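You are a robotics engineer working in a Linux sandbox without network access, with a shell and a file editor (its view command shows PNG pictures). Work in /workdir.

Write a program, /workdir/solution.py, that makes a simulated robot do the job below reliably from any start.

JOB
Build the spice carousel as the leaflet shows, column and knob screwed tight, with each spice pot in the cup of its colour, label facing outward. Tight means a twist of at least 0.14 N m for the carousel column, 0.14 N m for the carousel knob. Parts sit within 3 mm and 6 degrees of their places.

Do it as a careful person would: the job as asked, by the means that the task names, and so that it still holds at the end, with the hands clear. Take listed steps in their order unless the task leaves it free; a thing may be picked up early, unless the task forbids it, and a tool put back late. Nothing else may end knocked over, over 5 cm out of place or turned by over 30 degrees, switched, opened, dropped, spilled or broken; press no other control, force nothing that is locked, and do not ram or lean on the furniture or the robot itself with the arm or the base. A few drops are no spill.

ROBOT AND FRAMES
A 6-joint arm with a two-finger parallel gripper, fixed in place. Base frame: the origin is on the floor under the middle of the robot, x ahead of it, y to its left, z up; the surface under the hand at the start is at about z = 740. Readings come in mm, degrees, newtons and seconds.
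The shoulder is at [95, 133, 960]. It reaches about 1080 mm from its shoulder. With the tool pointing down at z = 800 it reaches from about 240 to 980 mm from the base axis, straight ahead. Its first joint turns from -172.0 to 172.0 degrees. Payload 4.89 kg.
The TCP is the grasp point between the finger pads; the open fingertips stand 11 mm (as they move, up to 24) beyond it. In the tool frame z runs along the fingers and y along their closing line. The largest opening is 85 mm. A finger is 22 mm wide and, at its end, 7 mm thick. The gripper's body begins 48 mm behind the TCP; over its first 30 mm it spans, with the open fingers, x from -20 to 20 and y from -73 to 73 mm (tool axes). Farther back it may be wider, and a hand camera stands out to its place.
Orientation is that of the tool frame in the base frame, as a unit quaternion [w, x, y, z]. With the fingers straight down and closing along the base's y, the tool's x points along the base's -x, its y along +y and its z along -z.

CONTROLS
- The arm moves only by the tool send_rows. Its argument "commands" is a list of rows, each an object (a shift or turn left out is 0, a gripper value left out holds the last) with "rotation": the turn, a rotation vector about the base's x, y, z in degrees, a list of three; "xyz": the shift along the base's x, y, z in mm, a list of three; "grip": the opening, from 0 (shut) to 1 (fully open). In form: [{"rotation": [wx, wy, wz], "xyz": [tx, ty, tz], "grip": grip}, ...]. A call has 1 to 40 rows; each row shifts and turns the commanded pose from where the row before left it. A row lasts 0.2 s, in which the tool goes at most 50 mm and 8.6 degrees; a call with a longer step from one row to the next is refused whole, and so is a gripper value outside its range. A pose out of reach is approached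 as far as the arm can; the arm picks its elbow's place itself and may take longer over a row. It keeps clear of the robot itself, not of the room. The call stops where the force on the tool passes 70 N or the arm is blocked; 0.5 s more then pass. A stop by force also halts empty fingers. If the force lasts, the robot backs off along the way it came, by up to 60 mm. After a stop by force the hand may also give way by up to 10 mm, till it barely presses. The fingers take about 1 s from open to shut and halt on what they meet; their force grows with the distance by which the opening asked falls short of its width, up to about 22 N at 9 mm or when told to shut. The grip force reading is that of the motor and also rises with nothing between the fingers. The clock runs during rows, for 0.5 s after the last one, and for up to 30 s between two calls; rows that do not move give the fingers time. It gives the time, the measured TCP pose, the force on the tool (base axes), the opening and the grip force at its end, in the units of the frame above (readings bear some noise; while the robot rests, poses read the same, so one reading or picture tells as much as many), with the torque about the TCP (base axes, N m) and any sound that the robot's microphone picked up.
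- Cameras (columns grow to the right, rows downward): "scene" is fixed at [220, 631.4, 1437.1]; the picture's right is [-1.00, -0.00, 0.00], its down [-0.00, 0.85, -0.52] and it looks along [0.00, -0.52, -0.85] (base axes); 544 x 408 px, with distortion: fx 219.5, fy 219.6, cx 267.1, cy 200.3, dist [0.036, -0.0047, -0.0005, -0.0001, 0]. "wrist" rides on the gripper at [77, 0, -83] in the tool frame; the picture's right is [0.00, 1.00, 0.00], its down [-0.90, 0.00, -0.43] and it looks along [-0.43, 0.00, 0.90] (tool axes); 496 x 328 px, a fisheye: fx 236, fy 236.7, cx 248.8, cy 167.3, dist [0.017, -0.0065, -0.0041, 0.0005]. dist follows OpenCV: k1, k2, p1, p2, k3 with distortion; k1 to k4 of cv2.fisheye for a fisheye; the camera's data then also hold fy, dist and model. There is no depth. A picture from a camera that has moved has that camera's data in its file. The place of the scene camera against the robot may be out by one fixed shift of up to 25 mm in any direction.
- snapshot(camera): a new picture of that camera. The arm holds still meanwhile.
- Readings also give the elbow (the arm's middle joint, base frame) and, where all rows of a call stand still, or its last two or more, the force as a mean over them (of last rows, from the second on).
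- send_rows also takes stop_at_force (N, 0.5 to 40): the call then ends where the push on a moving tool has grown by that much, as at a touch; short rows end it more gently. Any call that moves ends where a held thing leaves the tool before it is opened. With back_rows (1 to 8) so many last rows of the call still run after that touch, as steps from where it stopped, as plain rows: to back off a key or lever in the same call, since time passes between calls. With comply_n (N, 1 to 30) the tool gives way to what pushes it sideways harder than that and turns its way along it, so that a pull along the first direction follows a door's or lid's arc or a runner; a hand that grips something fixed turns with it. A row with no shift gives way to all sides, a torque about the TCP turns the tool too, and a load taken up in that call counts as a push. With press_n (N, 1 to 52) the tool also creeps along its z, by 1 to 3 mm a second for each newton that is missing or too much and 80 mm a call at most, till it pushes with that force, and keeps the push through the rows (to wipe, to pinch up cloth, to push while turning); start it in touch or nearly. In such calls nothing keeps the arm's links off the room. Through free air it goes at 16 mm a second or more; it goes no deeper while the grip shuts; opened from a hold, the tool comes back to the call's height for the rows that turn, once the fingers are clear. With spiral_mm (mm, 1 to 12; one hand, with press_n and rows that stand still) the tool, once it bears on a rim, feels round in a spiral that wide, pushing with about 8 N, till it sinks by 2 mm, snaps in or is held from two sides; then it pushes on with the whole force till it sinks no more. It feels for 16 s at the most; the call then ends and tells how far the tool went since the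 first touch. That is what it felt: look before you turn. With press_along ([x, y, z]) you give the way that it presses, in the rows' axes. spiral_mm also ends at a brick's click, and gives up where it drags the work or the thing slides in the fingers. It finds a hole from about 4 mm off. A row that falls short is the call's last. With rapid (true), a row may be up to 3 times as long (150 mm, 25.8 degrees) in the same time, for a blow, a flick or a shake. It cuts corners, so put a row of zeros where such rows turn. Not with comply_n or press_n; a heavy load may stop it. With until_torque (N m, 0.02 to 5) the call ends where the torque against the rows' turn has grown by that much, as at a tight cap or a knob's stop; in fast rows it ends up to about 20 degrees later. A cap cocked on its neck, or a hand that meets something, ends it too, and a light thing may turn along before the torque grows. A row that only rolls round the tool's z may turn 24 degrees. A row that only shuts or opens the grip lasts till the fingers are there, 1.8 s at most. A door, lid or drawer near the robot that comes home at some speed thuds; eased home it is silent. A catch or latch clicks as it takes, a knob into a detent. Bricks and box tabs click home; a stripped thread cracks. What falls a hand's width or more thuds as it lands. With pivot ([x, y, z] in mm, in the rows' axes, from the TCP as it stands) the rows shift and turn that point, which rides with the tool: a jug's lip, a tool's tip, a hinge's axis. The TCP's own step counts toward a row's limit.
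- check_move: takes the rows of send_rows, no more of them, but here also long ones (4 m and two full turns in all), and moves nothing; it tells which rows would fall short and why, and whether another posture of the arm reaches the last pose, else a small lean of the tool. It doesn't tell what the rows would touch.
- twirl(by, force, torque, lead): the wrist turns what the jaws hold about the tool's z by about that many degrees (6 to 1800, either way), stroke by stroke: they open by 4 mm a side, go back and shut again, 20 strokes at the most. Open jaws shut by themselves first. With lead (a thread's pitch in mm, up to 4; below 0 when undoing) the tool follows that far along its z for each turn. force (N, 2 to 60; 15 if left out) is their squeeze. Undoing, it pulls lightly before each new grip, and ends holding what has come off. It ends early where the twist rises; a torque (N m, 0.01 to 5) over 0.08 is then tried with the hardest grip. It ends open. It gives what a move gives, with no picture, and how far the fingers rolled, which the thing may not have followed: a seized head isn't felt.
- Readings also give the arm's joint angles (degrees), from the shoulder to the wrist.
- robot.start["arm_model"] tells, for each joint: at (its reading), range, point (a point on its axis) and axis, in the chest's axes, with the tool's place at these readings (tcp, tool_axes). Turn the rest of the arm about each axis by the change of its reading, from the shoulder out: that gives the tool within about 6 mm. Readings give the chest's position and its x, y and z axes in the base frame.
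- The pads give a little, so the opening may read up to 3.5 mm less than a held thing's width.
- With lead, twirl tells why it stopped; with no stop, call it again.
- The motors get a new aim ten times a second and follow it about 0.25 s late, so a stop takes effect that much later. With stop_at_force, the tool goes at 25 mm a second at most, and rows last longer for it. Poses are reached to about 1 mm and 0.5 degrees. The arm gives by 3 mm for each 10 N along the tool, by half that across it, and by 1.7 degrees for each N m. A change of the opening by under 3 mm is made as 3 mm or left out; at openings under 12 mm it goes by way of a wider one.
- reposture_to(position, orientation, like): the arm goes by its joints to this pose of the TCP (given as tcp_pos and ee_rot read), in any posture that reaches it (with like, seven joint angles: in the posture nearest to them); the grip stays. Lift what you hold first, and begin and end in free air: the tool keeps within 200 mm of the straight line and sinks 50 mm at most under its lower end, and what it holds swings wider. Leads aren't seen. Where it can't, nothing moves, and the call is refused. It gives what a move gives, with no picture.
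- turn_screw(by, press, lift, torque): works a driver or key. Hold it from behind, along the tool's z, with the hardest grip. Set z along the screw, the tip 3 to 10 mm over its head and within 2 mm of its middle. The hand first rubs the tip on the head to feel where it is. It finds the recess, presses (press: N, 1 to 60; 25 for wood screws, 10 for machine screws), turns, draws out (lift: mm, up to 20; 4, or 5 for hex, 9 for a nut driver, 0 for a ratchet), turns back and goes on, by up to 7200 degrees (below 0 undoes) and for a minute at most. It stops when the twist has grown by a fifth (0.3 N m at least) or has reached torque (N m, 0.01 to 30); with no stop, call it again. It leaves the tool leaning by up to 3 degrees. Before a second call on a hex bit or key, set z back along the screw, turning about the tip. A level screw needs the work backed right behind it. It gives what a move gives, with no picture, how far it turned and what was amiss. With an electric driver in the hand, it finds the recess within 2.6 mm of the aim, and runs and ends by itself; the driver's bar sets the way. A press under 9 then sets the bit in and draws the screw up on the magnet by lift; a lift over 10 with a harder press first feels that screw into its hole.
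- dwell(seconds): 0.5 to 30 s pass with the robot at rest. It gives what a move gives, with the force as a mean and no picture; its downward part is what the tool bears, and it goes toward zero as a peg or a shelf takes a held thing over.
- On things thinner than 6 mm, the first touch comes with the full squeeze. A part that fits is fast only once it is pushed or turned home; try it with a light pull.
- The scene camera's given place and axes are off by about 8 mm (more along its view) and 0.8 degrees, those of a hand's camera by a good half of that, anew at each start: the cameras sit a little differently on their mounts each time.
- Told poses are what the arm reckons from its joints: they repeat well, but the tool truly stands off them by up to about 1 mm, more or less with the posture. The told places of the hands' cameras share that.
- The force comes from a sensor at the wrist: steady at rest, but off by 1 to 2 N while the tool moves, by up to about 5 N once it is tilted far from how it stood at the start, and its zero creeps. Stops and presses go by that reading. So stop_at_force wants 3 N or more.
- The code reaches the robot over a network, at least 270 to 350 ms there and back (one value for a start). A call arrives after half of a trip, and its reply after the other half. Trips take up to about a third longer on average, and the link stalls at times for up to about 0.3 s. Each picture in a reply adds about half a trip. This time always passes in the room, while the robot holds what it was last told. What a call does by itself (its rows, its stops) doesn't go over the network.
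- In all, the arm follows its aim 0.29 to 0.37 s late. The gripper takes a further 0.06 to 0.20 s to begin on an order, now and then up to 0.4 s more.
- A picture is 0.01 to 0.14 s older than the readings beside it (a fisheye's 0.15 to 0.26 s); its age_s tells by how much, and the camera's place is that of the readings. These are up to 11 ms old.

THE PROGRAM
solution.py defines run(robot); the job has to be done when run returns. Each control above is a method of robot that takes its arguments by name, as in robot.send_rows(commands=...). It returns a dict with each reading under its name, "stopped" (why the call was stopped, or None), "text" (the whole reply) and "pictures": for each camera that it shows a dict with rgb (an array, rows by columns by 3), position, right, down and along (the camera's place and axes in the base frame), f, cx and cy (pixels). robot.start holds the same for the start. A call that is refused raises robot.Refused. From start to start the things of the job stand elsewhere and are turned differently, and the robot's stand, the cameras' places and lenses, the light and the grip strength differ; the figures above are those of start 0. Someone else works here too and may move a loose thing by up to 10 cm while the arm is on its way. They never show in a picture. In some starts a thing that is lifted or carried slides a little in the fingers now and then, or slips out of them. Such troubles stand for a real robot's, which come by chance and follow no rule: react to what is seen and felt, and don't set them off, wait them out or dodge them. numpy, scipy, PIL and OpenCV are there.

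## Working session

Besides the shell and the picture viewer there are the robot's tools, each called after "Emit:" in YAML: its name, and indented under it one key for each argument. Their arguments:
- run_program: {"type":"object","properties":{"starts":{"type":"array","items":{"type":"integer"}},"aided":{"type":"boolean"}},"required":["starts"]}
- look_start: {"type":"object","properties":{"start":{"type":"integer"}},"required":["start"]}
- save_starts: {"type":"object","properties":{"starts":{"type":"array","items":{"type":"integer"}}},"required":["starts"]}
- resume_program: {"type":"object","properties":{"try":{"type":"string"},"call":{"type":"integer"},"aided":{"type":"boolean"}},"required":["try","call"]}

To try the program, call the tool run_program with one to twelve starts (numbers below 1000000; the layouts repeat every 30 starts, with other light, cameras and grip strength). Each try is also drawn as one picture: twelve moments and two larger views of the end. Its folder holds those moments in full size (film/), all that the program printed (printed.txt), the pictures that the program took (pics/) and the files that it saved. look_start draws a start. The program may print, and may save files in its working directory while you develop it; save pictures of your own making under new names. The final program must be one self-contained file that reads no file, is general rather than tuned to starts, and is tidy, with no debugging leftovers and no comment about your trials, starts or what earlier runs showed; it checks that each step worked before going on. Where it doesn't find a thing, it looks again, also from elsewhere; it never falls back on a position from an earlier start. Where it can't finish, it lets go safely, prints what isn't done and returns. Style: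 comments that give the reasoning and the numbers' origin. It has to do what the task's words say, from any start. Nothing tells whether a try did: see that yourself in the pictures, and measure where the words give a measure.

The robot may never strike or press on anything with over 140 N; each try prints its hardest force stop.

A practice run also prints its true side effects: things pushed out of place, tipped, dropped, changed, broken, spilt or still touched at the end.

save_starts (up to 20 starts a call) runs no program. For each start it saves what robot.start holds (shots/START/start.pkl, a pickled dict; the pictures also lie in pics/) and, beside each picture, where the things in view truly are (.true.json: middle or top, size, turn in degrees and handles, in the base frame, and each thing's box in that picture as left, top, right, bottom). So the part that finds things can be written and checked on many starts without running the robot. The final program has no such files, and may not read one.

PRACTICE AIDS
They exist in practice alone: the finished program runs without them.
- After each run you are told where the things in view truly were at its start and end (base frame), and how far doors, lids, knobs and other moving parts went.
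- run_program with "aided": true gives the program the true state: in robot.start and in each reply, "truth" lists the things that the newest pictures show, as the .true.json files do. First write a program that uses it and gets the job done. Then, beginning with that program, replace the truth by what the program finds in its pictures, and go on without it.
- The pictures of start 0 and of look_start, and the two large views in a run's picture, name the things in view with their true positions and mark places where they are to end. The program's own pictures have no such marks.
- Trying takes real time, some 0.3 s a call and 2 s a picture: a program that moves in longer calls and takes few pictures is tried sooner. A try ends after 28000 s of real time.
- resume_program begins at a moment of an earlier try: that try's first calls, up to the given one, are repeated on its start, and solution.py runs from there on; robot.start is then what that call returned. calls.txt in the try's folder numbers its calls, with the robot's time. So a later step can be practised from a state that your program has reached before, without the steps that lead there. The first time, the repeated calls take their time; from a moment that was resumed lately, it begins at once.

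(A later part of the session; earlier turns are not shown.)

```bash
cd /workdir; cat src/c_shapes.py src/d_vision.py src/e_finding.py
```

```text
# ---------------------------------------------------------------- shapes

CUP_RADIUS, CUP_CIRCLE, CUP_TOP, PLATE_TOP = 26.3, 66.0, 20.0, 4.0
LID_TOP, DOT_HEIGHT, DOT_CIRCLE = 73.5, 74.0, 13.2

# Each solid is a list of cylinders (x, y, radius, bottom, top) in the part's own frame, which
# has its origin in the middle of the foot.  The sizes were measured in the wrist camera's pictures.
SOLIDS = {
    'base': [(0, 0, 79.5, 0, 8), (0, 0, 6, 14, 53), (0, 0, 4, 53, 66)],
    'bearing': [(0, 0, 17.7, 0, 9)],
    'wheel': [(0, 0, 96.5, 0, PLATE_TOP), (0, 0, 16, PLATE_TOP, 30)]
    + [(*CUP_CIRCLE * heading(a)[:2], CUP_RADIUS, PLATE_TOP, CUP_TOP) for a in (0, 90, 180, 270)],
    'column': [(0, 0, 13, 0, 70), (0, 0, 6, 70, 110), (0, 0, 4, 110, 123)],
    'knob': [(0, 0, 15, 0, 17), (0, 0, 8, 17, 27), (0, 0, 13, 27, 36)],
    'pot': [(0, 0, 22, 0, 55), (0, 0, 21.3, 55, LID_TOP)],
}
# Mouths of holes and cups (x, y, radius, height): further edges, which hide nothing.
MOUTHS = {
    'bearing': [(0, 0, 6.7, 9)],
    'wheel': [(0, 0, 6.5, 30)] + [(*CUP_CIRCLE * heading(a)[:2], 22.8, CUP_TOP) for a in (0, 90, 180, 270)],
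}
# The heights above the table at which the stacked parts' feet come to rest, in the leaflet's order.
STACK = {'first bearing': 14, 'black wheel': 23, 'column': 54, 'second bearing': 124, 'white wheel': 133, 'knob': 164}


class Part:
    """A thing of the job.  A pot's x axis points to its label, a wheel's to its first cup."""

    def __init__(self, kind, name, place=None):
        self.kind, self.name, self.pose = kind, name, place
        self.solid = np.array(SOLIDS[kind], float)
        self.height, self.radius = self.solid[:, 4].max(), self.solid[0, 2]
        self.extent = math.hypot(self.radius, self.height / 2)
        self.cups = []          # a wheel's cup colours, counter-clockwise
        self.agreement = 0.0    # with the pictures in which it was found

    @property
    def foot(self):
        return self.pose[:3, 3]

    @property
    def middle(self):
        return apply(self.pose, UP * self.height / 2)

    def distance(self, points):
        """How far the points are from the part (negative inside)."""
        p = apply(inverse(self.pose), points)[..., None, :]
        x, y, radius, bottom, top = self.solid.T
        out = np.hypot(p[..., 0] - x, p[..., 1] - y) - radius
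        up = np.maximum(bottom - p[..., 2], p[..., 2] - top)
        return (np.hypot(np.maximum(out, 0), np.maximum(up, 0)) + np.minimum(np.maximum(out, up), 0)).min(-1)

    def rim_points(self):
        """Points all over the part's walls, in its own frame."""
        return np.concatenate([[x, y, z] + radius * heading(np.linspace(0, 360, 8 + int(radius / 2), endpoint=False))
                               for x, y, radius, bottom, top in self.solid
                               for z in np.linspace(bottom, top, 2 + int((top - bottom) / 20))])

    def hides(self, points, eye):
        """Which of the points lie behind the part, seen from the eye."""
        to_part = inverse(self.pose)
        p = apply(to_part, points)[:, None]
        ray = apply(to_part, eye) - p + 1e-9
        # The cylinders are shrunk a little so that they do not hide their own edges.
        x, y, radius, bottom, top = (self.solid + [0, 0, -0.4, 0.4, -0.4]).T
        dx, dy = p[..., 0] - x, p[..., 1] - y
        a = ray[..., 0] ** 2 + ray[..., 1] ** 2
        b = (dx * ray[..., 0] + dy * ray[..., 1]) / a
        half = np.sqrt(np.maximum(b * b - (dx * dx + dy * dy - radius ** 2) / a, 0))
        ends = (bottom - p[..., 2]) / ray[..., 2], (top - p[..., 2]) / ray[..., 2]
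        enter = np.maximum(np.maximum(-b - half, np.minimum(*ends)), 0)
        leave = np.minimum(np.minimum(-b + half, np.maximum(*ends)), 1)
        return (leave > enter).any(1)

    def outline(self, eye, spacing):
        """Points on the edges that face the eye and the edges' directions, in the part's frame."""
        eye = apply(inverse(self.pose), eye)
        points, directions = [], []

        def add_arc(x, y, radius, z, wanted):
            angles = np.linspace(0, 360, max(12, int(2 * math.pi * radius / spacing)), endpoint=False)
            angles = angles[wanted(heading(angles))]
            points.append([x, y, z] + radius * heading(angles))
            directions.append(heading(angles + 90))

        for x, y, radius, bottom, top in self.solid:
            view = (eye - [x, y, 0]) * [1, 1, 0]
            # Where the wall looks narrow, its two rims blur into one and only the outer is of use.
            wide = (top - bottom) * norm(view) / norm(eye - [x, y, top]) > 2.5 * spacing
            for z, face_seen in ((top, eye[2] > top), (bottom, eye[2] < bottom)):
                if self.kind == 'pot' and 0 < z < self.height:
                    continue        # no edge shows where the lid meets the jar
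                if face_seen:
                    add_arc(x, y, radius, z, lambda out: (out @ view < radius) | wide)
                else:
                    add_arc(x, y, radius, z, lambda out: out @ view > radius)
            if wide and norm(view) > radius:
                heights = np.arange(bottom + spacing, top - spacing / 2, spacing * norm(eye) / norm(view))
                for side in (-1, 1):
                    out = heading(bearing_of(view) + side * math.degrees(math.acos(radius / norm(view))))
                    points.append([x, y, 0] + radius * out + heights[:, None] * UP)
                    directions.append(np.tile(UP, (len(heights), 1)))
        for x, y, radius, z in MOUTHS.get(self.kind, []):
            add_arc(x, y, radius, z, lambda out: np.full(len(out), eye[2] > z))
        return np.concatenate(points), np.concatenate(directions)


class Leaflet:
    """An A3 sheet that leans back by 27 degrees on a stand.  Its x axis points back from its lower edge."""
    HALF_WIDTH, LENGTH, DEPTH = 210, 297, 200
    SLOPE = np.array([math.sin(math.radians(27)), 0, math.cos(math.radians(27))])
    kind, name, extent = 'leaflet', 'leaflet', 290

    def __init__(self, place):
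        self.pose = place

    @property
    def middle(self):
        return apply(self.pose, self.SLOPE * self.LENGTH / 2)

    def distance(self, points):
        x, y, z = apply(inverse(self.pose), points).T
        section = np.max([z * self.SLOPE[0] - x * self.SLOPE[2], x - self.DEPTH, z - self.LENGTH * self.SLOPE[2]], 0)
        return np.hypot(np.maximum(section, 0), np.maximum(abs(y) - self.HALF_WIDTH, 0))

    def hides(self, points, eye):
        return np.zeros(len(points), bool)      # the hand looks from in front of it

    def outline(self, eye, spacing):
        across = np.arange(-self.HALF_WIDTH, self.HALF_WIDTH, 2 * spacing)[:, None] * [0, 1, 0]
        upward = np.arange(0, self.LENGTH, 2 * spacing)[:, None] * self.SLOPE
        side = np.array([0, self.HALF_WIDTH, 0])
        return (np.concatenate([across, upward - side, upward + side]),
                np.array([unit(side)] * len(across) + [self.SLOPE] * 2 * len(upward)))


def fingertip(opening):
    """How far the fingertips stand beyond the TCP: 11 mm when open, more as their 57 mm links swing in."""
    return math.sqrt(57.1 ** 2 - (opening / 2 - 4.9) ** 2) - 32


def hand_boxes(opening):
    """Pad, finger, knuckle, links and palm of one side, as (half width in x, y from, y to, z from, z to)."""
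    tip, y = fingertip(opening), opening / 2
    return [(11, y, y + 7.5, tip - 18, tip), (11, y, y + 13, tip - 42, tip - 18), (14, y, y + 31, tip - 62, tip - 42),
            (19, max(y - 6, 12), max(y + 31, 66), -90, tip - 60), (20, 0, 40, -90, -48)]


def box_points(half, y0, y1, z0, z1, spacing):
    """Points on the surface of a box, and on its mirror image on the other side of the hand."""
    axes = [np.linspace(a, b, math.ceil((b - a) / spacing) + 1) for a, b in ((-half, half), (y0, y1), (z0, z1))]
    grid = np.stack(np.meshgrid(*axes), -1).reshape(-1, 3)
    grid = grid[((grid == grid.min(0)) | (grid == grid.max(0))).any(1)]
    return grid, grid * [1, -1, 1]


def balls(points, radius=0.0):
    return np.column_stack([points, np.full(len(points), radius)])


def hand_body(opening):
    """The hand as balls (x, y, z, radius) in the tool frame: fingers, housing, camera and its bracket."""
    fingers = np.concatenate([side for box in hand_boxes(opening) for side in box_points(*box, spacing=14)])
    return np.concatenate([balls(fingers), balls([(0, 0, z) for z in (-105, -135, -165, -200)], 46),
                           balls([(82, -12, -95), (82, 12, -95), (50, 0, -112)], 28)])


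# ---------------------------------------------------------------- pictures

CAMERA_PLACE = np.array([77.0, 0.0, -83.0])     # in the tool frame, as the task gives it


class Camera:
    """The wrist camera's mount.  `error` is its true pose in the frame of the told one."""

    def __init__(self, start, tool):
        self.told = np.eye(4)
        self.told[:3, :3] = tool[:3, :3].T @ self.axes(start['pictures']['wrist'])
        self.told[:3, 3] = CAMERA_PLACE
        self.error = np.eye(4)

    @staticmethod
    def axes(picture):
        return Rotation.from_matrix(np.column_stack([picture[k] for k in ('right', 'down', 'along')])).as_matrix()


class View:
    """One picture of the wrist camera, with the means to look up places and edges in it."""

    def __init__(self, picture, camera, tcp, opening):
        self.lens, self.camera = picture, camera
        self.image = picture['rgb'].astype(np.float32)
        # The told camera position is off by a shift that is fixed in the room, so it is rebuilt from the TCP.
        self.told = np.eye(4)
        self.told[:3, :3] = camera.axes(picture)
        self.tool = self.told @ inverse(camera.told)
        self.tool[:3, 3] = tcp
        self.told[:3, 3] = apply(self.tool, CAMERA_PLACE)
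        self.opening = opening
        self.free = self.free_of_hand()
        self.edges = edge_field(self.image)

    @property
    def pose(self):
        return self.told @ self.camera.error

    @property
    def eye(self):
        return self.pose[:3, 3]

    def project(self, points, place=None):
        place = self.pose if place is None else place
        x, y, z = np.moveaxis((points - place[:3, 3]) @ place[:3, :3], -1, 0)
        lens, k = self.lens, self.lens['dist']
        radius = np.hypot(x, y) + 1e-9
        angle = np.minimum(np.arctan2(radius, z), 1.4)
        a2 = angle * angle
        scale = angle * (1 + a2 * (k[0] + a2 * (k[1] + a2 * (k[2] + a2 * k[3])))) / radius
        return np.stack([lens['cx'] + lens['f'] * x * scale, lens['cy'] + lens['fy'] * y * scale], -1)

    def free_of_hand(self):
        """The mask of pixels inside the lens's circle that do not show the hand."""
        mask = np.zeros(self.image.shape[:2], np.uint8)
        cv2.circle(mask, (round(self.lens['cx']), round(self.lens['cy'])), round(1.06 * self.lens['f']), 1, -1)
        for box in hand_boxes(self.opening):
            for side in box_points(*box, spacing=8):
                cv2.fillConvexPoly(mask, cv2.convexHull(self.project(apply(self.tool, side)).round().astype(np.int32)), 0)
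        return cv2.erode(mask, np.ones((5, 5), np.uint8), borderType=cv2.BORDER_CONSTANT, borderValue=0)

    def sees(self, pixels):
        return sample(self.free, pixels, cv2.INTER_NEAREST) > 0

    def pixel_size(self, point):
        return norm(point - self.eye) / self.lens['f']


def sample(image, pixels, how=cv2.INTER_LINEAR):
    """The image's values at an array of pixel positions; zero outside."""
    flat = pixels.reshape(-1, 2).astype(np.float32)
    padded = np.resize(flat, (len(flat) // 1000 + 1, 1000, 2))      # remap wants a picture of modest sides
    values = cv2.remap(image, padded, None, how)
    return values.reshape(-1, *image.shape[2:])[:len(flat)].reshape(pixels.shape[:-1] + image.shape[2:])


def edge_field(image):
    """Per pixel the edge's normal, as a vector at twice its angle so that its sign does not matter.

    The length nears 1 for any edge that stands well out of the picture's grain.
    """
    smooth = cv2.GaussianBlur(np.sqrt(np.maximum(image, 0) + 10), (0, 0), 0.7)
    gx, gy = cv2.Sobel(smooth, -1, 1, 0), cv2.Sobel(smooth, -1, 0, 1)
    xx, yy, xy = (gx * gx).sum(2), (gy * gy).sum(2), (gx * gy).sum(2)
    power = xx + yy
    grain = np.median(power[power > 0]) if power.any() else 1
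    return np.dstack([xx - yy, 2 * xy]) / (power + 8 * grain)[..., None]


class Trace:
    """The stretches of a part's outline that one view shows."""

    def __init__(self, part, view, others=()):
        self.view = view
        points, directions = part.outline(view.eye, 2 * view.pixel_size(part.middle))
        world = apply(part.pose, points)
        seen = view.sees(view.project(world)) & ~part.hides(world, view.eye)
        facing = max(1, (~part.hides(world, view.eye)).sum())
        for other in others:
            if other is not part and seen.any():
                seen[seen] = ~other.hides(world[seen], view.eye)
        self.share = seen.sum() / facing
        self.points = world[seen]
        self.pixels = view.project(self.points)
        self.along = unit(view.project(self.points + 0.1 * directions[seen] @ part.pose[:3, :3].T) - self.pixels)
        self.normal = self.along[:, ::-1] * [1, -1]

    def support(self, pixels=None):
        """Per point, from -1 to 1, whether the picture has an edge that runs as the outline does."""
        pixels = self.pixels if pixels is None else pixels
        nx, ny = self.normal.T
        field = sample(self.view.edges, pixels)
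        return field[..., 0] * (nx * nx - ny * ny) + field[..., 1] * 2 * nx * ny

    def offsets(self, reach):
        """How far along each normal the picture's edge lies, and a weight for it."""
        steps = np.arange(-reach - 1, reach + 1.01, 0.25)
        line = self.pixels[:, None] + steps[:, None] * self.normal[:, None]
        profile = sum(sample(self.view.image, line + k * self.along[:, None], cv2.INTER_CUBIC) for k in (-1, 0, 1))
        slope, steps = norm(profile[:, 6:] - profile[:, :-6]), steps[3:-3]
        left, mid, right = slope[:, :-2], slope[:, 1:-1], slope[:, 2:]
        merit = np.where((mid > left) & (mid >= right), mid, 0) * np.exp(-(steps[1:-1] / reach) ** 2)
        pick = np.arange(len(merit)), merit.argmax(1)
        fine = np.clip((left - right)[pick] / (2 * (left - 2 * mid + right)[pick] - 1e-6), -1, 1)
        offset = steps[1:-1][pick[1]] + 0.25 * fine
        support = self.support(self.pixels + offset[:, None] * self.normal)
        return offset, np.maximum(support, 0) ** 2 * (merit[pick] > 0)

    def response(self, motions):
        """Pixels along the normal that each point moves under each of the small motions."""
        return np.stack([((self.view.project(apply(M, self.points)) - self.pixels) * self.normal).sum(1)
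                         for M in motions], 1)


class Freedom:
    """The ways in which a part's pose may differ from the guess, each with its likely size."""

    def __init__(self, slides=(), turns=(), pivot=(0, 0, 0)):
        self.twists = np.array([[*s, 0, 0, 0] for s in slides] + [[0, 0, 0, *t] for t in turns], float)
        self.pivot = np.array(pivot, float)

    def motion(self, amounts):
        """The motion for amounts given in units of the likely sizes."""
        twist = amounts @ self.twists
        return pose(self.pivot + twist[:3], twist[3:]) @ pose(-self.pivot)

    def probes(self):
        return [self.motion(0.01 * row) for row in np.eye(len(self.twists))]


def level(part, spread=5.0):
    """The freedom of a part that stands on something level.  A round part's outline does not tell its spin."""
    turns = [UP * spread] if part.kind in ('wheel', 'leaflet') else []
    return Freedom([(spread, 0, 0), (0, spread, 0)], turns, part.pose[:3, 3])


def traces_of(parts, views, others=()):
    """The outlines of which enough shows to measure by.  Of a large part a short arc will do."""
    traces = [Trace(part, view, others) for part in parts for view in views]
    return [t for t in traces if t.share > 0.3 or len(t.points) > 50]


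def agreement(traces):
    return float(np.concatenate([t.support() for t in traces]).mean()) if traces else 0.0


def robust_step(response, offset, weight, drift):
    """Least squares in which far-off edges count little; `drift` pulls back towards the first guess."""
    step = np.zeros(response.shape[1])
    for scale in (1.5, 1.0, 0.7, 0.5, 0.5):
        # Neighbouring points err together, so each counts as if it were good to a pixel only.
        w = weight / (1 + ((offset - response @ step) / scale) ** 2)
        step = np.linalg.solve((response.T * w) @ response + np.eye(len(step)), (response.T * w) @ offset - drift)
    return step


def fit(parts, views, freedom, others=(), search=0.0):
    """Moves the parts, as one body, onto their edges in the views.  Returns the agreement, 1 at best.

    With `search`, poses up to that many likely sizes away are tried first.
    """
    total = np.zeros(len(freedom.twists))
    for reach in ([None] if search else []) + [3, 2, 1.5]:
        traces = traces_of(parts, views, others)
        if not traces:
            return 0.0
        if reach:
            offset, weight = np.concatenate([t.offsets(reach) for t in traces], 1)
            response = np.concatenate([t.response(freedom.probes()) for t in traces]) * 100
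            step = robust_step(response, offset, weight, total)
        else:
            step = coarse_search(traces, freedom, search)
        for part in parts:
            part.pose = freedom.motion(step) @ part.pose
        total += step
    return agreement(traces_of(parts, views, others))


def coarse_search(traces, freedom, search):
    """The amounts of motion, on a grid two pixels fine, that put most of the outline on edges."""
    flows = [np.stack([t.view.project(apply(M, t.points)) - t.pixels for M in freedom.probes()]) * 100 for t in traces]
    speed = np.max([norm(flow).mean(1) for flow in flows], 0) * search
    counts = np.ceil(speed / 2 * min(1, (6000 / np.prod(speed + 1)) ** (1 / len(speed)))).astype(int)
    grid = np.array(list(itertools.product(*[np.linspace(-search, search, 2 * n + 1) for n in counts])))
    merit = sum(t.support(t.pixels + np.tensordot(grid, flow, 1)).sum(1) for t, flow in zip(traces, flows))
    return grid[(merit * (1 - 0.1 * (grid ** 2).mean(1) / search ** 2)).argmax()]


def calibrate(camera, parts, views):
    """Fits the camera's mounting error and the places of the large parts to all views at once.

    The error turns with the hand while the parts stay, so views from different sides tell them apart.
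    """
    mount = Freedom(np.eye(3) * 5, np.eye(3) * 0.7)      # the task: a good half of 8 mm and 0.8 degrees
    total = np.zeros(6)
    for reach in (8, 6, 4, 3, 2, 1.5, 1.5):
        freedoms = [level(part) for part in parts]
        ends = np.cumsum([6] + [len(f.twists) for f in freedoms])
        rows, found = [], []
        for part, freedom, first in zip(parts, freedoms, ends):
            for trace in traces_of([part], views, parts):
                place = trace.view.pose
                row = np.zeros((len(trace.points), ends[-1]))
                row[:, :6] = trace.response([place @ inverse(place @ M) for M in mount.probes()])
                row[:, first:first + len(freedom.twists)] = trace.response(freedom.probes())
                rows.append(row * 100)
                found.append(trace.offsets(reach))
        offset, weight = np.concatenate(found, 1)
        coarse = max(1, reach / 2)
        step = robust_step(np.concatenate(rows) / coarse, offset / coarse, weight, np.pad(total, (0, ends[-1] - 6)))
        total += step[:6]
        camera.error = mount.motion(total)
        for part, freedom, first in zip(parts, freedoms, ends):
            part.pose = freedom.motion(step[first:first + len(freedom.twists)]) @ part.pose
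    for view in views:
        view.free = view.free_of_hand()


# ---------------------------------------------------------------- finding things

# Hues of lids and cups once the picture is balanced on the white wheel.
HUES = {'red': 2, 'orange': 23, 'yellow': 50, 'green': 127, 'teal': 180, 'blue': 222, 'purple': 272, 'pink': 335}
# The circles (radius, height) by which an upright part is first spotted.  The column's
# chrome mirrors the table, so no single one of its circles shows well.
RINGS = {'base': [(79.5, 8)], 'wheel': [(96.5, 4)], 'pot': [(21.3, LID_TOP)], 'knob': [(13, 36)],
         'column': [(13, 0), (13, 70), (4, 123)], 'bearing': [(17.7, 9)]}
# A part in its true pose agrees with the pictures by about 0.5 (chrome) to 0.9, a chance match by up to 0.3.
LEAST_AGREEMENT = {'base': 0.5, 'wheel': 0.5, 'pot': 0.42, 'knob': 0.38, 'column': 0.3, 'bearing': 0.35}
CIRCLE = heading(np.arange(0, 360, 20))


def level_grid(centre, half, cell):
    count = math.ceil(half / cell)
    x, y = np.meshgrid(*[cell * np.arange(-count, count + 1.0)] * 2)
    return np.stack([x, y, 0 * x], -1) + centre


def ring_map(views, grid, radius, height, slack=0):
    """For each cell of a level grid, how well the views show a circle at that height above it."""
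    cell = grid[0, 1, 0] - grid[0, 0, 0]
    around = level_grid(np.zeros(3), radius + cell, cell)
    ring = np.maximum(0, 1 - abs(norm(around) - radius) / cell)
    ring, twice = ring / ring.sum(), heading(2 * bearing_of(around))
    total, weights = 0, 0.5       # half a view of doubt keeps a single glimpse from winning
    for view in views:
        pixels = view.project(grid + UP * height).astype(np.float32)
        seen = view.sees(pixels) & (norm(grid - view.eye) < 2 * (view.eye[2] - grid[0, 0, 2]))
        field = sample(view.edges, pixels)
        half_angle = np.arctan2(field[..., 1], field[..., 0]) / 2
        normal = np.dstack([np.cos(half_angle), np.sin(half_angle)])
        down, across = ((slope * normal).sum(2) for slope in np.gradient(pixels, axis=(0, 1)))
        strength = seen * norm(field) / (across ** 2 + down ** 2 + 1e-9)
        response = (cv2.filter2D(strength * (across ** 2 - down ** 2), -1, ring * twice[..., 0])
                    + cv2.filter2D(strength * 2 * across * down, -1, ring * twice[..., 1]))
        size = 2 * round(slack / cell) + 1
        total = total + cv2.dilate(response, np.ones((size, size), np.uint8))
        weights = weights + cv2.filter2D(seen.astype(np.float32), -1, ring)
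    return total / weights


def peaks(merit, grid, count, apart):
    merit, found = merit.copy(), []
    for _ in range(count):
        found.append(grid.reshape(-1, 3)[merit.argmax()])
        merit[norm(grid - found[-1]) < apart] = -1
    return found


def colour_at(points, views, others=()):
    """The median colour of a patch over the views that show it, or None."""
    colours = []
    for view in views:
        pixels = view.project(points)
        seen = view.sees(pixels)
        for other in others:
            seen &= ~other.hides(points, view.eye)
        if seen.mean() > 0.25:
            colours.append(np.median(sample(view.image, pixels[seen]), 0))
    return np.median(colours, 0) if colours else None


def plate_colour(wheel, views):
    between_cups = np.concatenate([r * heading(np.arange(45, 360, 90)) for r in (50, 65, 80)])
    return colour_at(apply(wheel.pose, between_cups + UP * PLATE_TOP), views, [wheel])


def tint(colour):
    """A colour with its brightness taken out, so that shadows do not count."""
    level_of = np.log(np.maximum(colour, 0) + 6)
    return level_of - level_of.mean(-1, keepdims=True)


def read_label(pot, views):
    """Spins the pot's frame till its x axis meets the white dot, which marks the label's side.

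    Returns how much lighter the dot is than the lid beside it, as a share of the dot's brightness.
    """
    angles = np.arange(0, 360, 2)
    dots = (DOT_CIRCLE * heading(angles) + UP * DOT_HEIGHT)[:, None] + np.concatenate([1.5 * CIRCLE[::3], 3.5 * CIRCLE])
    contrast, weights = 0, 1e-9
    for view in views:
        pixels = view.project(apply(pot.pose, dots))
        # The weakest colour channel parts white from every lid colour.
        light = sample(view.image, pixels).min(-1).mean(-1)
        beside = np.maximum(np.roll(light, 24), np.roll(light, -24))
        weight = view.sees(pixels).all(-1) / view.pixel_size(pot.middle) ** 2
        contrast, weights = contrast + weight * (light - beside) / (light + 5), weights + weight
    contrast = contrast / weights
    near = wrap(angles - angles[contrast.argmax()])
    bump = np.maximum(contrast - contrast.max() / 2, 0) * (abs(near) < 30) + 1e-9
    pot.pose = pot.pose @ spun(angles[contrast.argmax()] + near @ bump / bump.sum())
    return contrast.max()
```

```bash
cd /workdir; cat src/f_scene.py src/g_plan.py
```

```text
# ---------------------------------------------------------------- the scene

class Scene:
    """What is known of the table and the things on it."""

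    def __init__(self):
        self.table = 740.0          # the task's rough figure, till the fingertips have felt it
        self.parts = {}
        self.built = []             # the base and what has been mounted on it
        self.leaflet = None
        self.wall = None            # a pose on the wall's foot whose x axis points into the room
        self.white = self.wood = None
        self.field = None           # the outline of the ground that the parts stood on at first

    @property
    def base(self):
        return self.parts['base']

    def things(self, without=()):
        return [thing for thing in [*self.parts.values(), self.leaflet] if thing and thing not in without]

    # ---- keeping clear

    def clearance(self, poses, body, without=()):
        """For each pose of the hand, the least gap between its body or the wrist and anything else."""
        points = np.concatenate([apply(poses, body[:, :3]), posture(poses[:, :3, 3], poses[:, :3, 2])[1]], 1)
        radii = np.concatenate([body[:, 3], [62] * 3])
        # The table's height is known so well that the fingertips may come 3 mm closer to it than to other things.
        gap = points[..., 2] - self.table + 3
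        if self.wall is not None:
            gap = np.minimum(gap, (points - self.wall[:3, 3]) @ self.wall[:3, 0])
        for thing in self.things(without):
            near = norm(points - thing.middle) < thing.extent + radii + 25
            gap[near] = np.minimum(gap[near], thing.distance(points[near]))
        return np.minimum(gap - radii, 25).min(1)

    # ---- colours

    def hsv(self, colours):
        balanced = np.float32(colours / self.white)
        return cv2.cvtColor(balanced.reshape(1, -1, 3), cv2.COLOR_RGB2HSV).reshape(balanced.shape)

    def hue_errors(self, colour):
        """How far a colour lies from each of HUES, in degrees.  Grey is far from all."""
        hue, saturation, _ = self.hsv(colour)
        return abs(wrap(hue - np.array(list(HUES.values())))) + 100 * (saturation < 0.15)

    def top_colour(self, part, views):
        """The colour of the topmost flat of a small part, upright or upside down."""
        radius, height = {'pot': (12, LID_TOP), 'knob': (7, 36), 'column': (10, 70), 'bearing': (12, 9)}[part.kind]
        return colour_at(apply(part.pose, radius * CIRCLE + UP * height * (part.pose[2, 2] > 0)), views, [part])

    def looks_right(self, part, views):
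        """Whether the colour at the part's supposed place is the part's own."""
        if part.kind == 'base':
            return True
        colour = plate_colour(part, views) if part.kind == 'wheel' else self.top_colour(part, views)
        if colour is None:
            return False
        _, saturation, value = self.hsv(colour)
        if part.kind == 'pot':
            return saturation > 0.15 and part.name == f'{list(HUES)[self.hue_errors(colour).argmin()]} pot'
        if part.kind == 'wheel':
            return (value > 0.6) == (part.name == 'white wheel')
        return saturation < 0.27        # the others are grey; the table has 0.33

    def cup_errors(self, wheel, views):
        """For each of the wheel's cups, how far its rim's colour lies from each of HUES."""
        others = [wheel] + [part for part in self.built if part.kind == 'pot']
        rims = [colour_at(apply(wheel.pose, CUP_CIRCLE * heading(a) + 24.5 * CIRCLE + UP * CUP_TOP), views, others)
                for a in (0, 90, 180, 270)]
        return np.array([np.zeros(len(HUES)) if rim is None else self.hue_errors(rim) for rim in rims])

    def name_cups(self, views):
        """Reads the cups' colours.  The leaflet shows orange above red, so these count as each wheel's first."""
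        wheels = [self.parts['black wheel'], self.parts['white wheel']]
        errors = np.concatenate([self.cup_errors(wheel, views) for wheel in wheels])
        cups, colours = linear_sum_assignment(errors)
        if errors[cups, colours].max() > 25:
            raise Trouble('the colours of the cups are not clear')
        for wheel, own in zip(wheels, np.array(list(HUES))[colours].reshape(2, 4).tolist()):
            first = int(np.argmin([abs(wrap(HUES[colour] - 10)) for colour in own]))
            wheel.cups = own[first:] + own[:first]
            wheel.pose = wheel.pose @ spun(90 * first)

    def turn_to_cups(self, wheel, views):
        """Finds how a wheel is turned: first the cups' pattern, then, if they have names, which is which."""
        start = wheel.pose

        def merit(angle):
            wheel.pose = start @ spun(angle)
            return agreement(traces_of([wheel], views))
        merit(max(range(-45, 45, 3), key=merit))
        fit([wheel], views, level(wheel), search=1.5)
        if wheel.cups:
            errors = self.cup_errors(wheel, views)[:, [list(HUES).index(colour) for colour in wheel.cups]]
            wheel.pose = wheel.pose @ spun(90 * np.argmin([np.trace(np.roll(errors, -k, 0)) for k in range(4)]))

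    # ---- finding

    def candidates(self, kind, views, centre, half, count, without=()):
        """Upright parts of a kind that the views may show on free table, the likeliest first."""
        large = kind in ('base', 'wheel')
        grid = level_grid(np.array([*centre[:2], self.table]), half, 4 if large else 2)
        merit = sum(ring_map(views, grid, *ring, slack=4 * large) for ring in RINGS[kind])
        others = self.things(without)
        for thing in others:
            near = norm(grid - thing.middle) < thing.extent + 20
            merit[near] -= 9 * (thing.distance(grid[near] + UP * 3) < 8)
        found = []
        for place in peaks(merit, grid, count, 60 if large else 20):
            part = Part(kind, kind, pose(place))
            if kind == 'wheel':
                self.turn_to_cups(part, views)
            part.agreement = fit([part], views, level(part), others, search=1.5 if large else 0.7)
            if all(norm(part.foot - other.foot) > 10 for other in found):
                found.append(part)
        return sorted(found, key=lambda part: -part.agreement)

    def find_large_parts(self, views, centre):
        """Finds the base and both wheels, and with them the colours of white and of the table."""
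        self.parts = {}
        # Before the camera is calibrated the views agree only to some 5 mm, so less is asked of them.
        base = self.candidates('base', views, centre, 600, 2)[0]
        self.parts = {'base': base}
        wheels = self.candidates('wheel', views, centre, 600, 3)[:2]
        plates = [plate_colour(wheel, views) for wheel in wheels]
        if len(wheels) < 2 or any(p is None for p in plates) or min(p.agreement for p in [base, *wheels]) < 0.3:
            raise Trouble('the base and the wheels were not all found')
        order = np.argsort([plate.sum() for plate in plates])
        self.white = plates[order[1]]
        self.wood = tint(colour_at(base.foot + 100 * CIRCLE, views))
        for name, k in zip(('black wheel', 'white wheel'), order):
            wheels[k].name = name
            self.parts[name] = wheels[k]
        self.built = [base]

    def strangeness(self, view, points):
        """0 where the view shows the table's colour, about 1 for grey or white, NaN where it shows nothing."""
        pixels = view.project(points)
        away = norm(tint(sample(cv2.GaussianBlur(view.image, (0, 0), 1), pixels)) - self.wood)
        return np.where(view.sees(pixels), away / norm(self.wood - tint(self.white)), np.nan)

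    def find_surroundings(self, views):
        """Finds the wall at the table's right end and the leaflet behind the base, from where bare table shows."""
        cell = 4
        grid = level_grid(self.base.foot, 800, cell)
        least = np.fmin.reduce([self.strangeness(view, grid) for view in views])
        sign = np.float32(least < 0.3) - np.float32(least > 0.5)        # 1 for table, -1 for something else
        for part in self.parts.values():
            sign[norm(grid - part.foot) < part.radius + 8] = 0
        ahead = bearing_of(self.base.foot - SHOULDER)

        def best_match(angles, allowed, pattern):
            """The place and angle at which a pattern (a function of x, y in its own frame) fits best."""
            around, best = level_grid(np.zeros(3), 270, cell), (-np.inf, None)
            for angle in angles:
                kernel = np.float32(pattern(around @ heading(angle), around @ heading(angle + 90)))
                merit = np.where(allowed, cv2.filter2D(sign, -1, kernel / abs(kernel).sum(), borderType=0), -1)
                if merit.max() > best[0]:
                    best = merit.max(), pose(grid.reshape(-1, 3)[merit.argmax()], UP * angle)
            return best

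        forward, left = (grid - self.base.foot) @ heading(ahead), (grid - self.base.foot) @ heading(ahead + 90)
        wall_merit, self.wall = best_match(ahead + 90 + np.arange(-40, 40), left < -350,
                                           lambda x, y: np.sign(x) * (abs(x) < 16) * (abs(y) < 220))
        half = Leaflet.HALF_WIDTH
        leaflet_merit, place = best_match(
            ahead + np.arange(-45, 46, 2), (forward > 60) & (abs(left) < 400),
            lambda x, y: np.where((x > 0) & (abs(y) < half), -1, 1) * (x > -16) * (x < 28) * (abs(y) < half + 24))
        if min(wall_merit, leaflet_merit) < 0.35:
            raise Trouble('the wall or the leaflet was not found')
        self.leaflet = Leaflet(place)
        fit([self.leaflet], views, Freedom([6 * place[:3, 0], 15 * place[:3, 1]], [2 * UP], place[:3, 3]), search=2)

    def find_small_parts(self, views):
        """Adds the small parts that are still missing, as far as the views show them."""
        wanted = {'pot': [f'{colour} pot' for colour in HUES], 'knob': ['knob'], 'column': ['column'],
                  'bearing': ['first bearing', 'second bearing']}
        # The plainest kinds come first, so that their edges cannot pass for the chrome parts.
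        for kind, names in wanted.items():
            missing = [name for name in names if name not in self.parts]
            for part in self.candidates(kind, views, self.base.foot, 660, len(missing) + 4) if missing else []:
                for part.name in missing:
                    if part.name not in self.parts and self.confirmed(part, views, part.agreement):
                        self.parts[part.name] = part
                        break
        return [name for names in wanted.values() for name in names if name not in self.parts]

    def confirmed(self, part, views, agreed):
        """Whether outline and colour bear out an upright part.  Reads a pot's label on the way."""
        return (agreed > LEAST_AGREEMENT[part.kind] and self.looks_right(part, views)
                and (part.kind != 'pot' or read_label(part, views) > 0.08))

    def measure(self, part, views, spread=4.0):
        """Refines the pose of a loose part that should be within 2 spreads of where it was.  Tells if it is."""
        trial = copy.copy(part)
        if not self.confirmed(trial, views, fit([trial], views, level(trial, spread), self.things([part]), search=2)):
            return False
        part.pose = trial.pose
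        return True

    def find_again(self, part, views, centre, half):
        """Looks for a loose part anywhere near a place.  Tells whether it was found."""
        for found in self.candidates(part.kind, views, centre, half, 5, [part]):
            found.name, found.cups = part.name, part.cups
            if self.confirmed(found, views, found.agreement):
                if part.kind == 'wheel':
                    self.turn_to_cups(found, views)
                part.pose = found.pose
                return True
        return False

    # ---- the carousel

    def wheel_of(self, pot):
        return next(part for part in self.parts.values() if pot.name.split()[0] in part.cups)

    def top_tier(self):
        """The uppermost wheel with the pots on it, or the base while it has no wheel."""
        wheels = [part for part in self.built if part.kind == 'wheel']
        if not wheels:
            return [self.base]
        return [wheels[-1]] + [part for part in self.built if part.kind == 'pot' and self.wheel_of(part) is wheels[-1]]

    def track_carousel(self, views, spread=2.0):
        """Measures the carousel anew.  Tells whether it shows within 3 spreads of where it was."""
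        tier = self.top_tier()
        trial = [copy.copy(part) for part in tier]
        # A wheel spins freely, and its play on the spindle lets it dip by 2 degrees towards a load.
        turns = [(0.7, 0, 0), (0, 0.7, 0), (0, 0, spread)] if tier[0].kind == 'wheel' else []
        others = self.things(tier) + trial
        fit(trial, views, level(trial[0], spread), others, search=3)
        agreed = fit(trial, views, Freedom([(2, 0, 0), (0, 2, 0)], turns, trial[0].foot), others)
        if agreed < LEAST_AGREEMENT[tier[0].kind]:
            return False
        shift = (trial[0].foot - tier[0].foot) * [1, 1, 0]
        for part in self.built:
            part.pose = trial[tier.index(part)].pose if part in tier else shifted(part.pose, shift)
        return True

    def goal(self, part, spin=0.0):
        """Where a part belongs.  A pot's label then points away from the carousel's axis."""
        if part.kind == 'pot':
            wheel = self.wheel_of(part)
            cup = wheel.pose @ spun(90 * wheel.cups.index(part.name.split()[0]))
            place = apply(cup, np.array([CUP_CIRCLE, 0, CUP_TOP - 4])) - UP * (CUP_TOP - 4 - PLATE_TOP)
            return pose(place, UP * bearing_of(cup[:3, 0]))
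        return pose([*self.base.foot[:2], self.table + STACK[part.name]], UP * spin)


# ---------------------------------------------------------------- grasps and routes

# How each kind is held: the height of the pads' contact on the part, how far in from the fingertips
# that lies, the opening that passes the part with 6 to 8 mm a side, and the width that the jaws then read.
Hold = namedtuple('Hold', 'height depth opening width')
HOLDS = {'bearing': Hold(4.5, 3, 50, 35), 'wheel': Hold(19, 11, 46, 31.5), 'column': Hold(63, 6.5, 42, 25.5),
         'knob': Hold(10, 6, 46, 29.7), 'pot': Hold(55, 10.5, 57, 44)}
STAND_OFF = 90      # drawn back this far from a grasp, fingers and load are clear above the 74 mm pots
LEAST_GAP = 3


def grip_on(part, yaw, pitch, places, table):
    """A pose of the hand in the part's frame whose fingertips clear the table with the part at these places."""
    hold = HOLDS[part.kind]
    tip = fingertip(hold.width)
    grip = backed(hand_pose(UP * hold.height, yaw, pitch), tip - hold.depth)
    corners = np.array([(-11, 0, tip), (11, 0, tip)])
    lack = max((table + 1.2 - apply(T @ grip, corners)[:, 2].min()) / max(-(T @ grip)[2, 2], 0.1) for T in places)
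    return backed(grip, max(lack, 0)) if lack < hold.depth else None


def load_body(part, grip):
    return balls(apply(inverse(grip), part.rim_points()))


def rise_over(scene, part, goal):
    """How far above its goal a part hovers: 15 mm over the cup or the spindle that it goes into."""
    tops = [other.foot[2] + other.height for other in scene.built if norm((other.foot - goal[:3, 3])[:2]) < 20]
    return 15 + (max(tops) - goal[2, 3] if tops else CUP_TOP - PLATE_TOP)


def path_gaps(scene, paths, body, without=()):
    """The least gap along each of several paths of poses; negative for one that the arm cannot follow."""
    gaps = np.full(len(paths), -99.0)
    able = reachable(paths).all(1) & (paths[:, 0, 2, 2] < -0.45)
    if able.any():
        gaps[able] = scene.clearance(paths[able].reshape(-1, 4, 4), body, without).reshape(able.sum(), -1).min(1)
    return gaps


def plan_grasp(scene, part, goals):
    """The grip and the goal that suit each other with most room to spare, or None.

    The fingers point straight down where they can, and lean only for reach or room.
    """
    hand = hand_body(HOLDS[part.kind].opening)
    steps = np.array([0, 12, 25, 45, 65, STAND_OFF])
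    flat = [T for T in (part.pose, goals[0]) if abs(T[2, 2]) < 0.5]
    if flat:
        # A part is stood up or laid down by a quarter turn about the closing line, which has to stay level.
        yaws = bearing_of(flat[0][2, :3]) + np.array([0, 180])
        rounds = [[sign * pitch for pitch in (30, 38, 45, 52, 60, 120, 128, 135, 142, 150) for sign in (1, -1)]]
    else:
        yaws, rounds = range(0, 360, 10), [[0], [12, -12], [25, -25], [40, -40]]
    best, best_merit = None, -np.inf
    for pitches in rounds:
        for yaw, pitch in itertools.product(yaws, pitches):
            grip = grip_on(part, yaw, pitch, [part.pose, goals[0]], scene.table)
            if grip is None:
                continue
            pick, load = part.pose @ grip, load_body(part, grip)
            path = np.array([[backed(pick, step) for step in steps]])
            pick_gap = min(path_gaps(scene, path, hand)[0], path_gaps(scene, path[:, 1:], load, [part])[0] + 2)
            if pick_gap < LEAST_GAP:
                continue
            places = np.array(goals) @ grip
            rises = [rise_over(scene, part, goal) for goal in goals]
            paths = np.array([[backed(place, step) for step in steps] + [shifted(place, UP * (rise + more)) for more in (0, 30)]
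                              for place, rise in zip(places, rises)])
            place_gaps = path_gaps(scene, paths, hand, [part])
            # Best is a camera that looks in at the carousel from outside, and little spinning on the way.
            inward = unit((scene.base.foot - places[:, :3, 3] + 0.02 * (scene.base.foot - SHOULDER)) * [1, 1, 0])
            merit = (min(pick_gap, 15) + np.minimum(place_gaps, 15) - 3 * (places[:, :3, 0] * inward).sum(1)
                     - abs(last_joint(places) - last_joint(pick)) / 90 - abs(last_joint(pick)) / 180 - abs(pitch) / 10 * (not flat))
            merit[place_gaps < LEAST_GAP] = -np.inf
            if merit.max() > best_merit:
                best, best_merit = (grip, goals[merit.argmax()]), merit.max()
        if best:
            return best
    return None


def plan_route(scene, start, end, body, without=()):
    """Corners of the shortest of a family of up-across-down routes that keeps clear of everything."""
    def moved(T, place, height):
        return posed(np.array([*place[:2], max(T[2, 3], height)]), T[:3, 2], last_joint(T))

    # Anything loose may have been moved since it was seen, so the way across always clears the pots.
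    floor = scene.table + 85 + max((T[2, 3] - apply(T, body[:, :3])[:, 2] + body[:, 3]).max() for T in (start, end))
    # Between the robot and the leaflet, 500 mm out, the hand has room for any turn.
    hub = SHOULDER + 500 * heading(bearing_of(start[:3, 3] + end[:3, 3] - 2 * SHOULDER))
    routes = []
    for extra, leave, middle, arrive in itertools.product((0, 25, 50, 90, 140, 210), *[(0, 1)] * 3):
        height = floor + extra
        first, last = (moved(T, T[:3, 3] + 140 * pull * unit((hub - T[:3, 3]) * [1, 1, 0]), height)
                       for T, pull in ((start, leave), (end, arrive)))
        through = posed(np.array([*hub[:2], (first[2, 3] + last[2, 3]) / 2]), unit(start[:3, 2] + end[:3, 2]),
                        (last_joint(start) + last_joint(end)) / 2)
        route = [start, moved(start, start[:3, 3], height), first, *[through] * middle, last, moved(end, end[:3, 3], height), end]
        lengths = [norm((A - B)[:3, 3]) + norm(turn_between(A, B)) for A, B in zip(route, route[1:])]
        routes.append((sum(lengths) + extra, [B for B, length in zip(route[1:], lengths) if length > 0.5 or B is end]))
    if norm((start - end)[:3, 3]) < 30:
        routes.append((0, [end]))
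    for _, route in sorted(routes, key=lambda entry: entry[0]):
        poses = np.concatenate([between(A, B, 15) for A, B in zip([start] + route, route)])
        from_start, from_end = norm(poses[:, :3, 3] - start[:3, 3]), norm(poses[:, :3, 3] - end[:3, 3])
        # 12 mm cover the corners that the arm cuts; the ends may be as tight as a grasp is.
        wanted = np.minimum(12, 2 + 0.1 * np.minimum(from_start, from_end))
        if (reachable(poses) | (from_start < 30)).all() and (scene.clearance(poses, body, without) > wanted).all():
            return route
    raise Trouble('no clear route')
```

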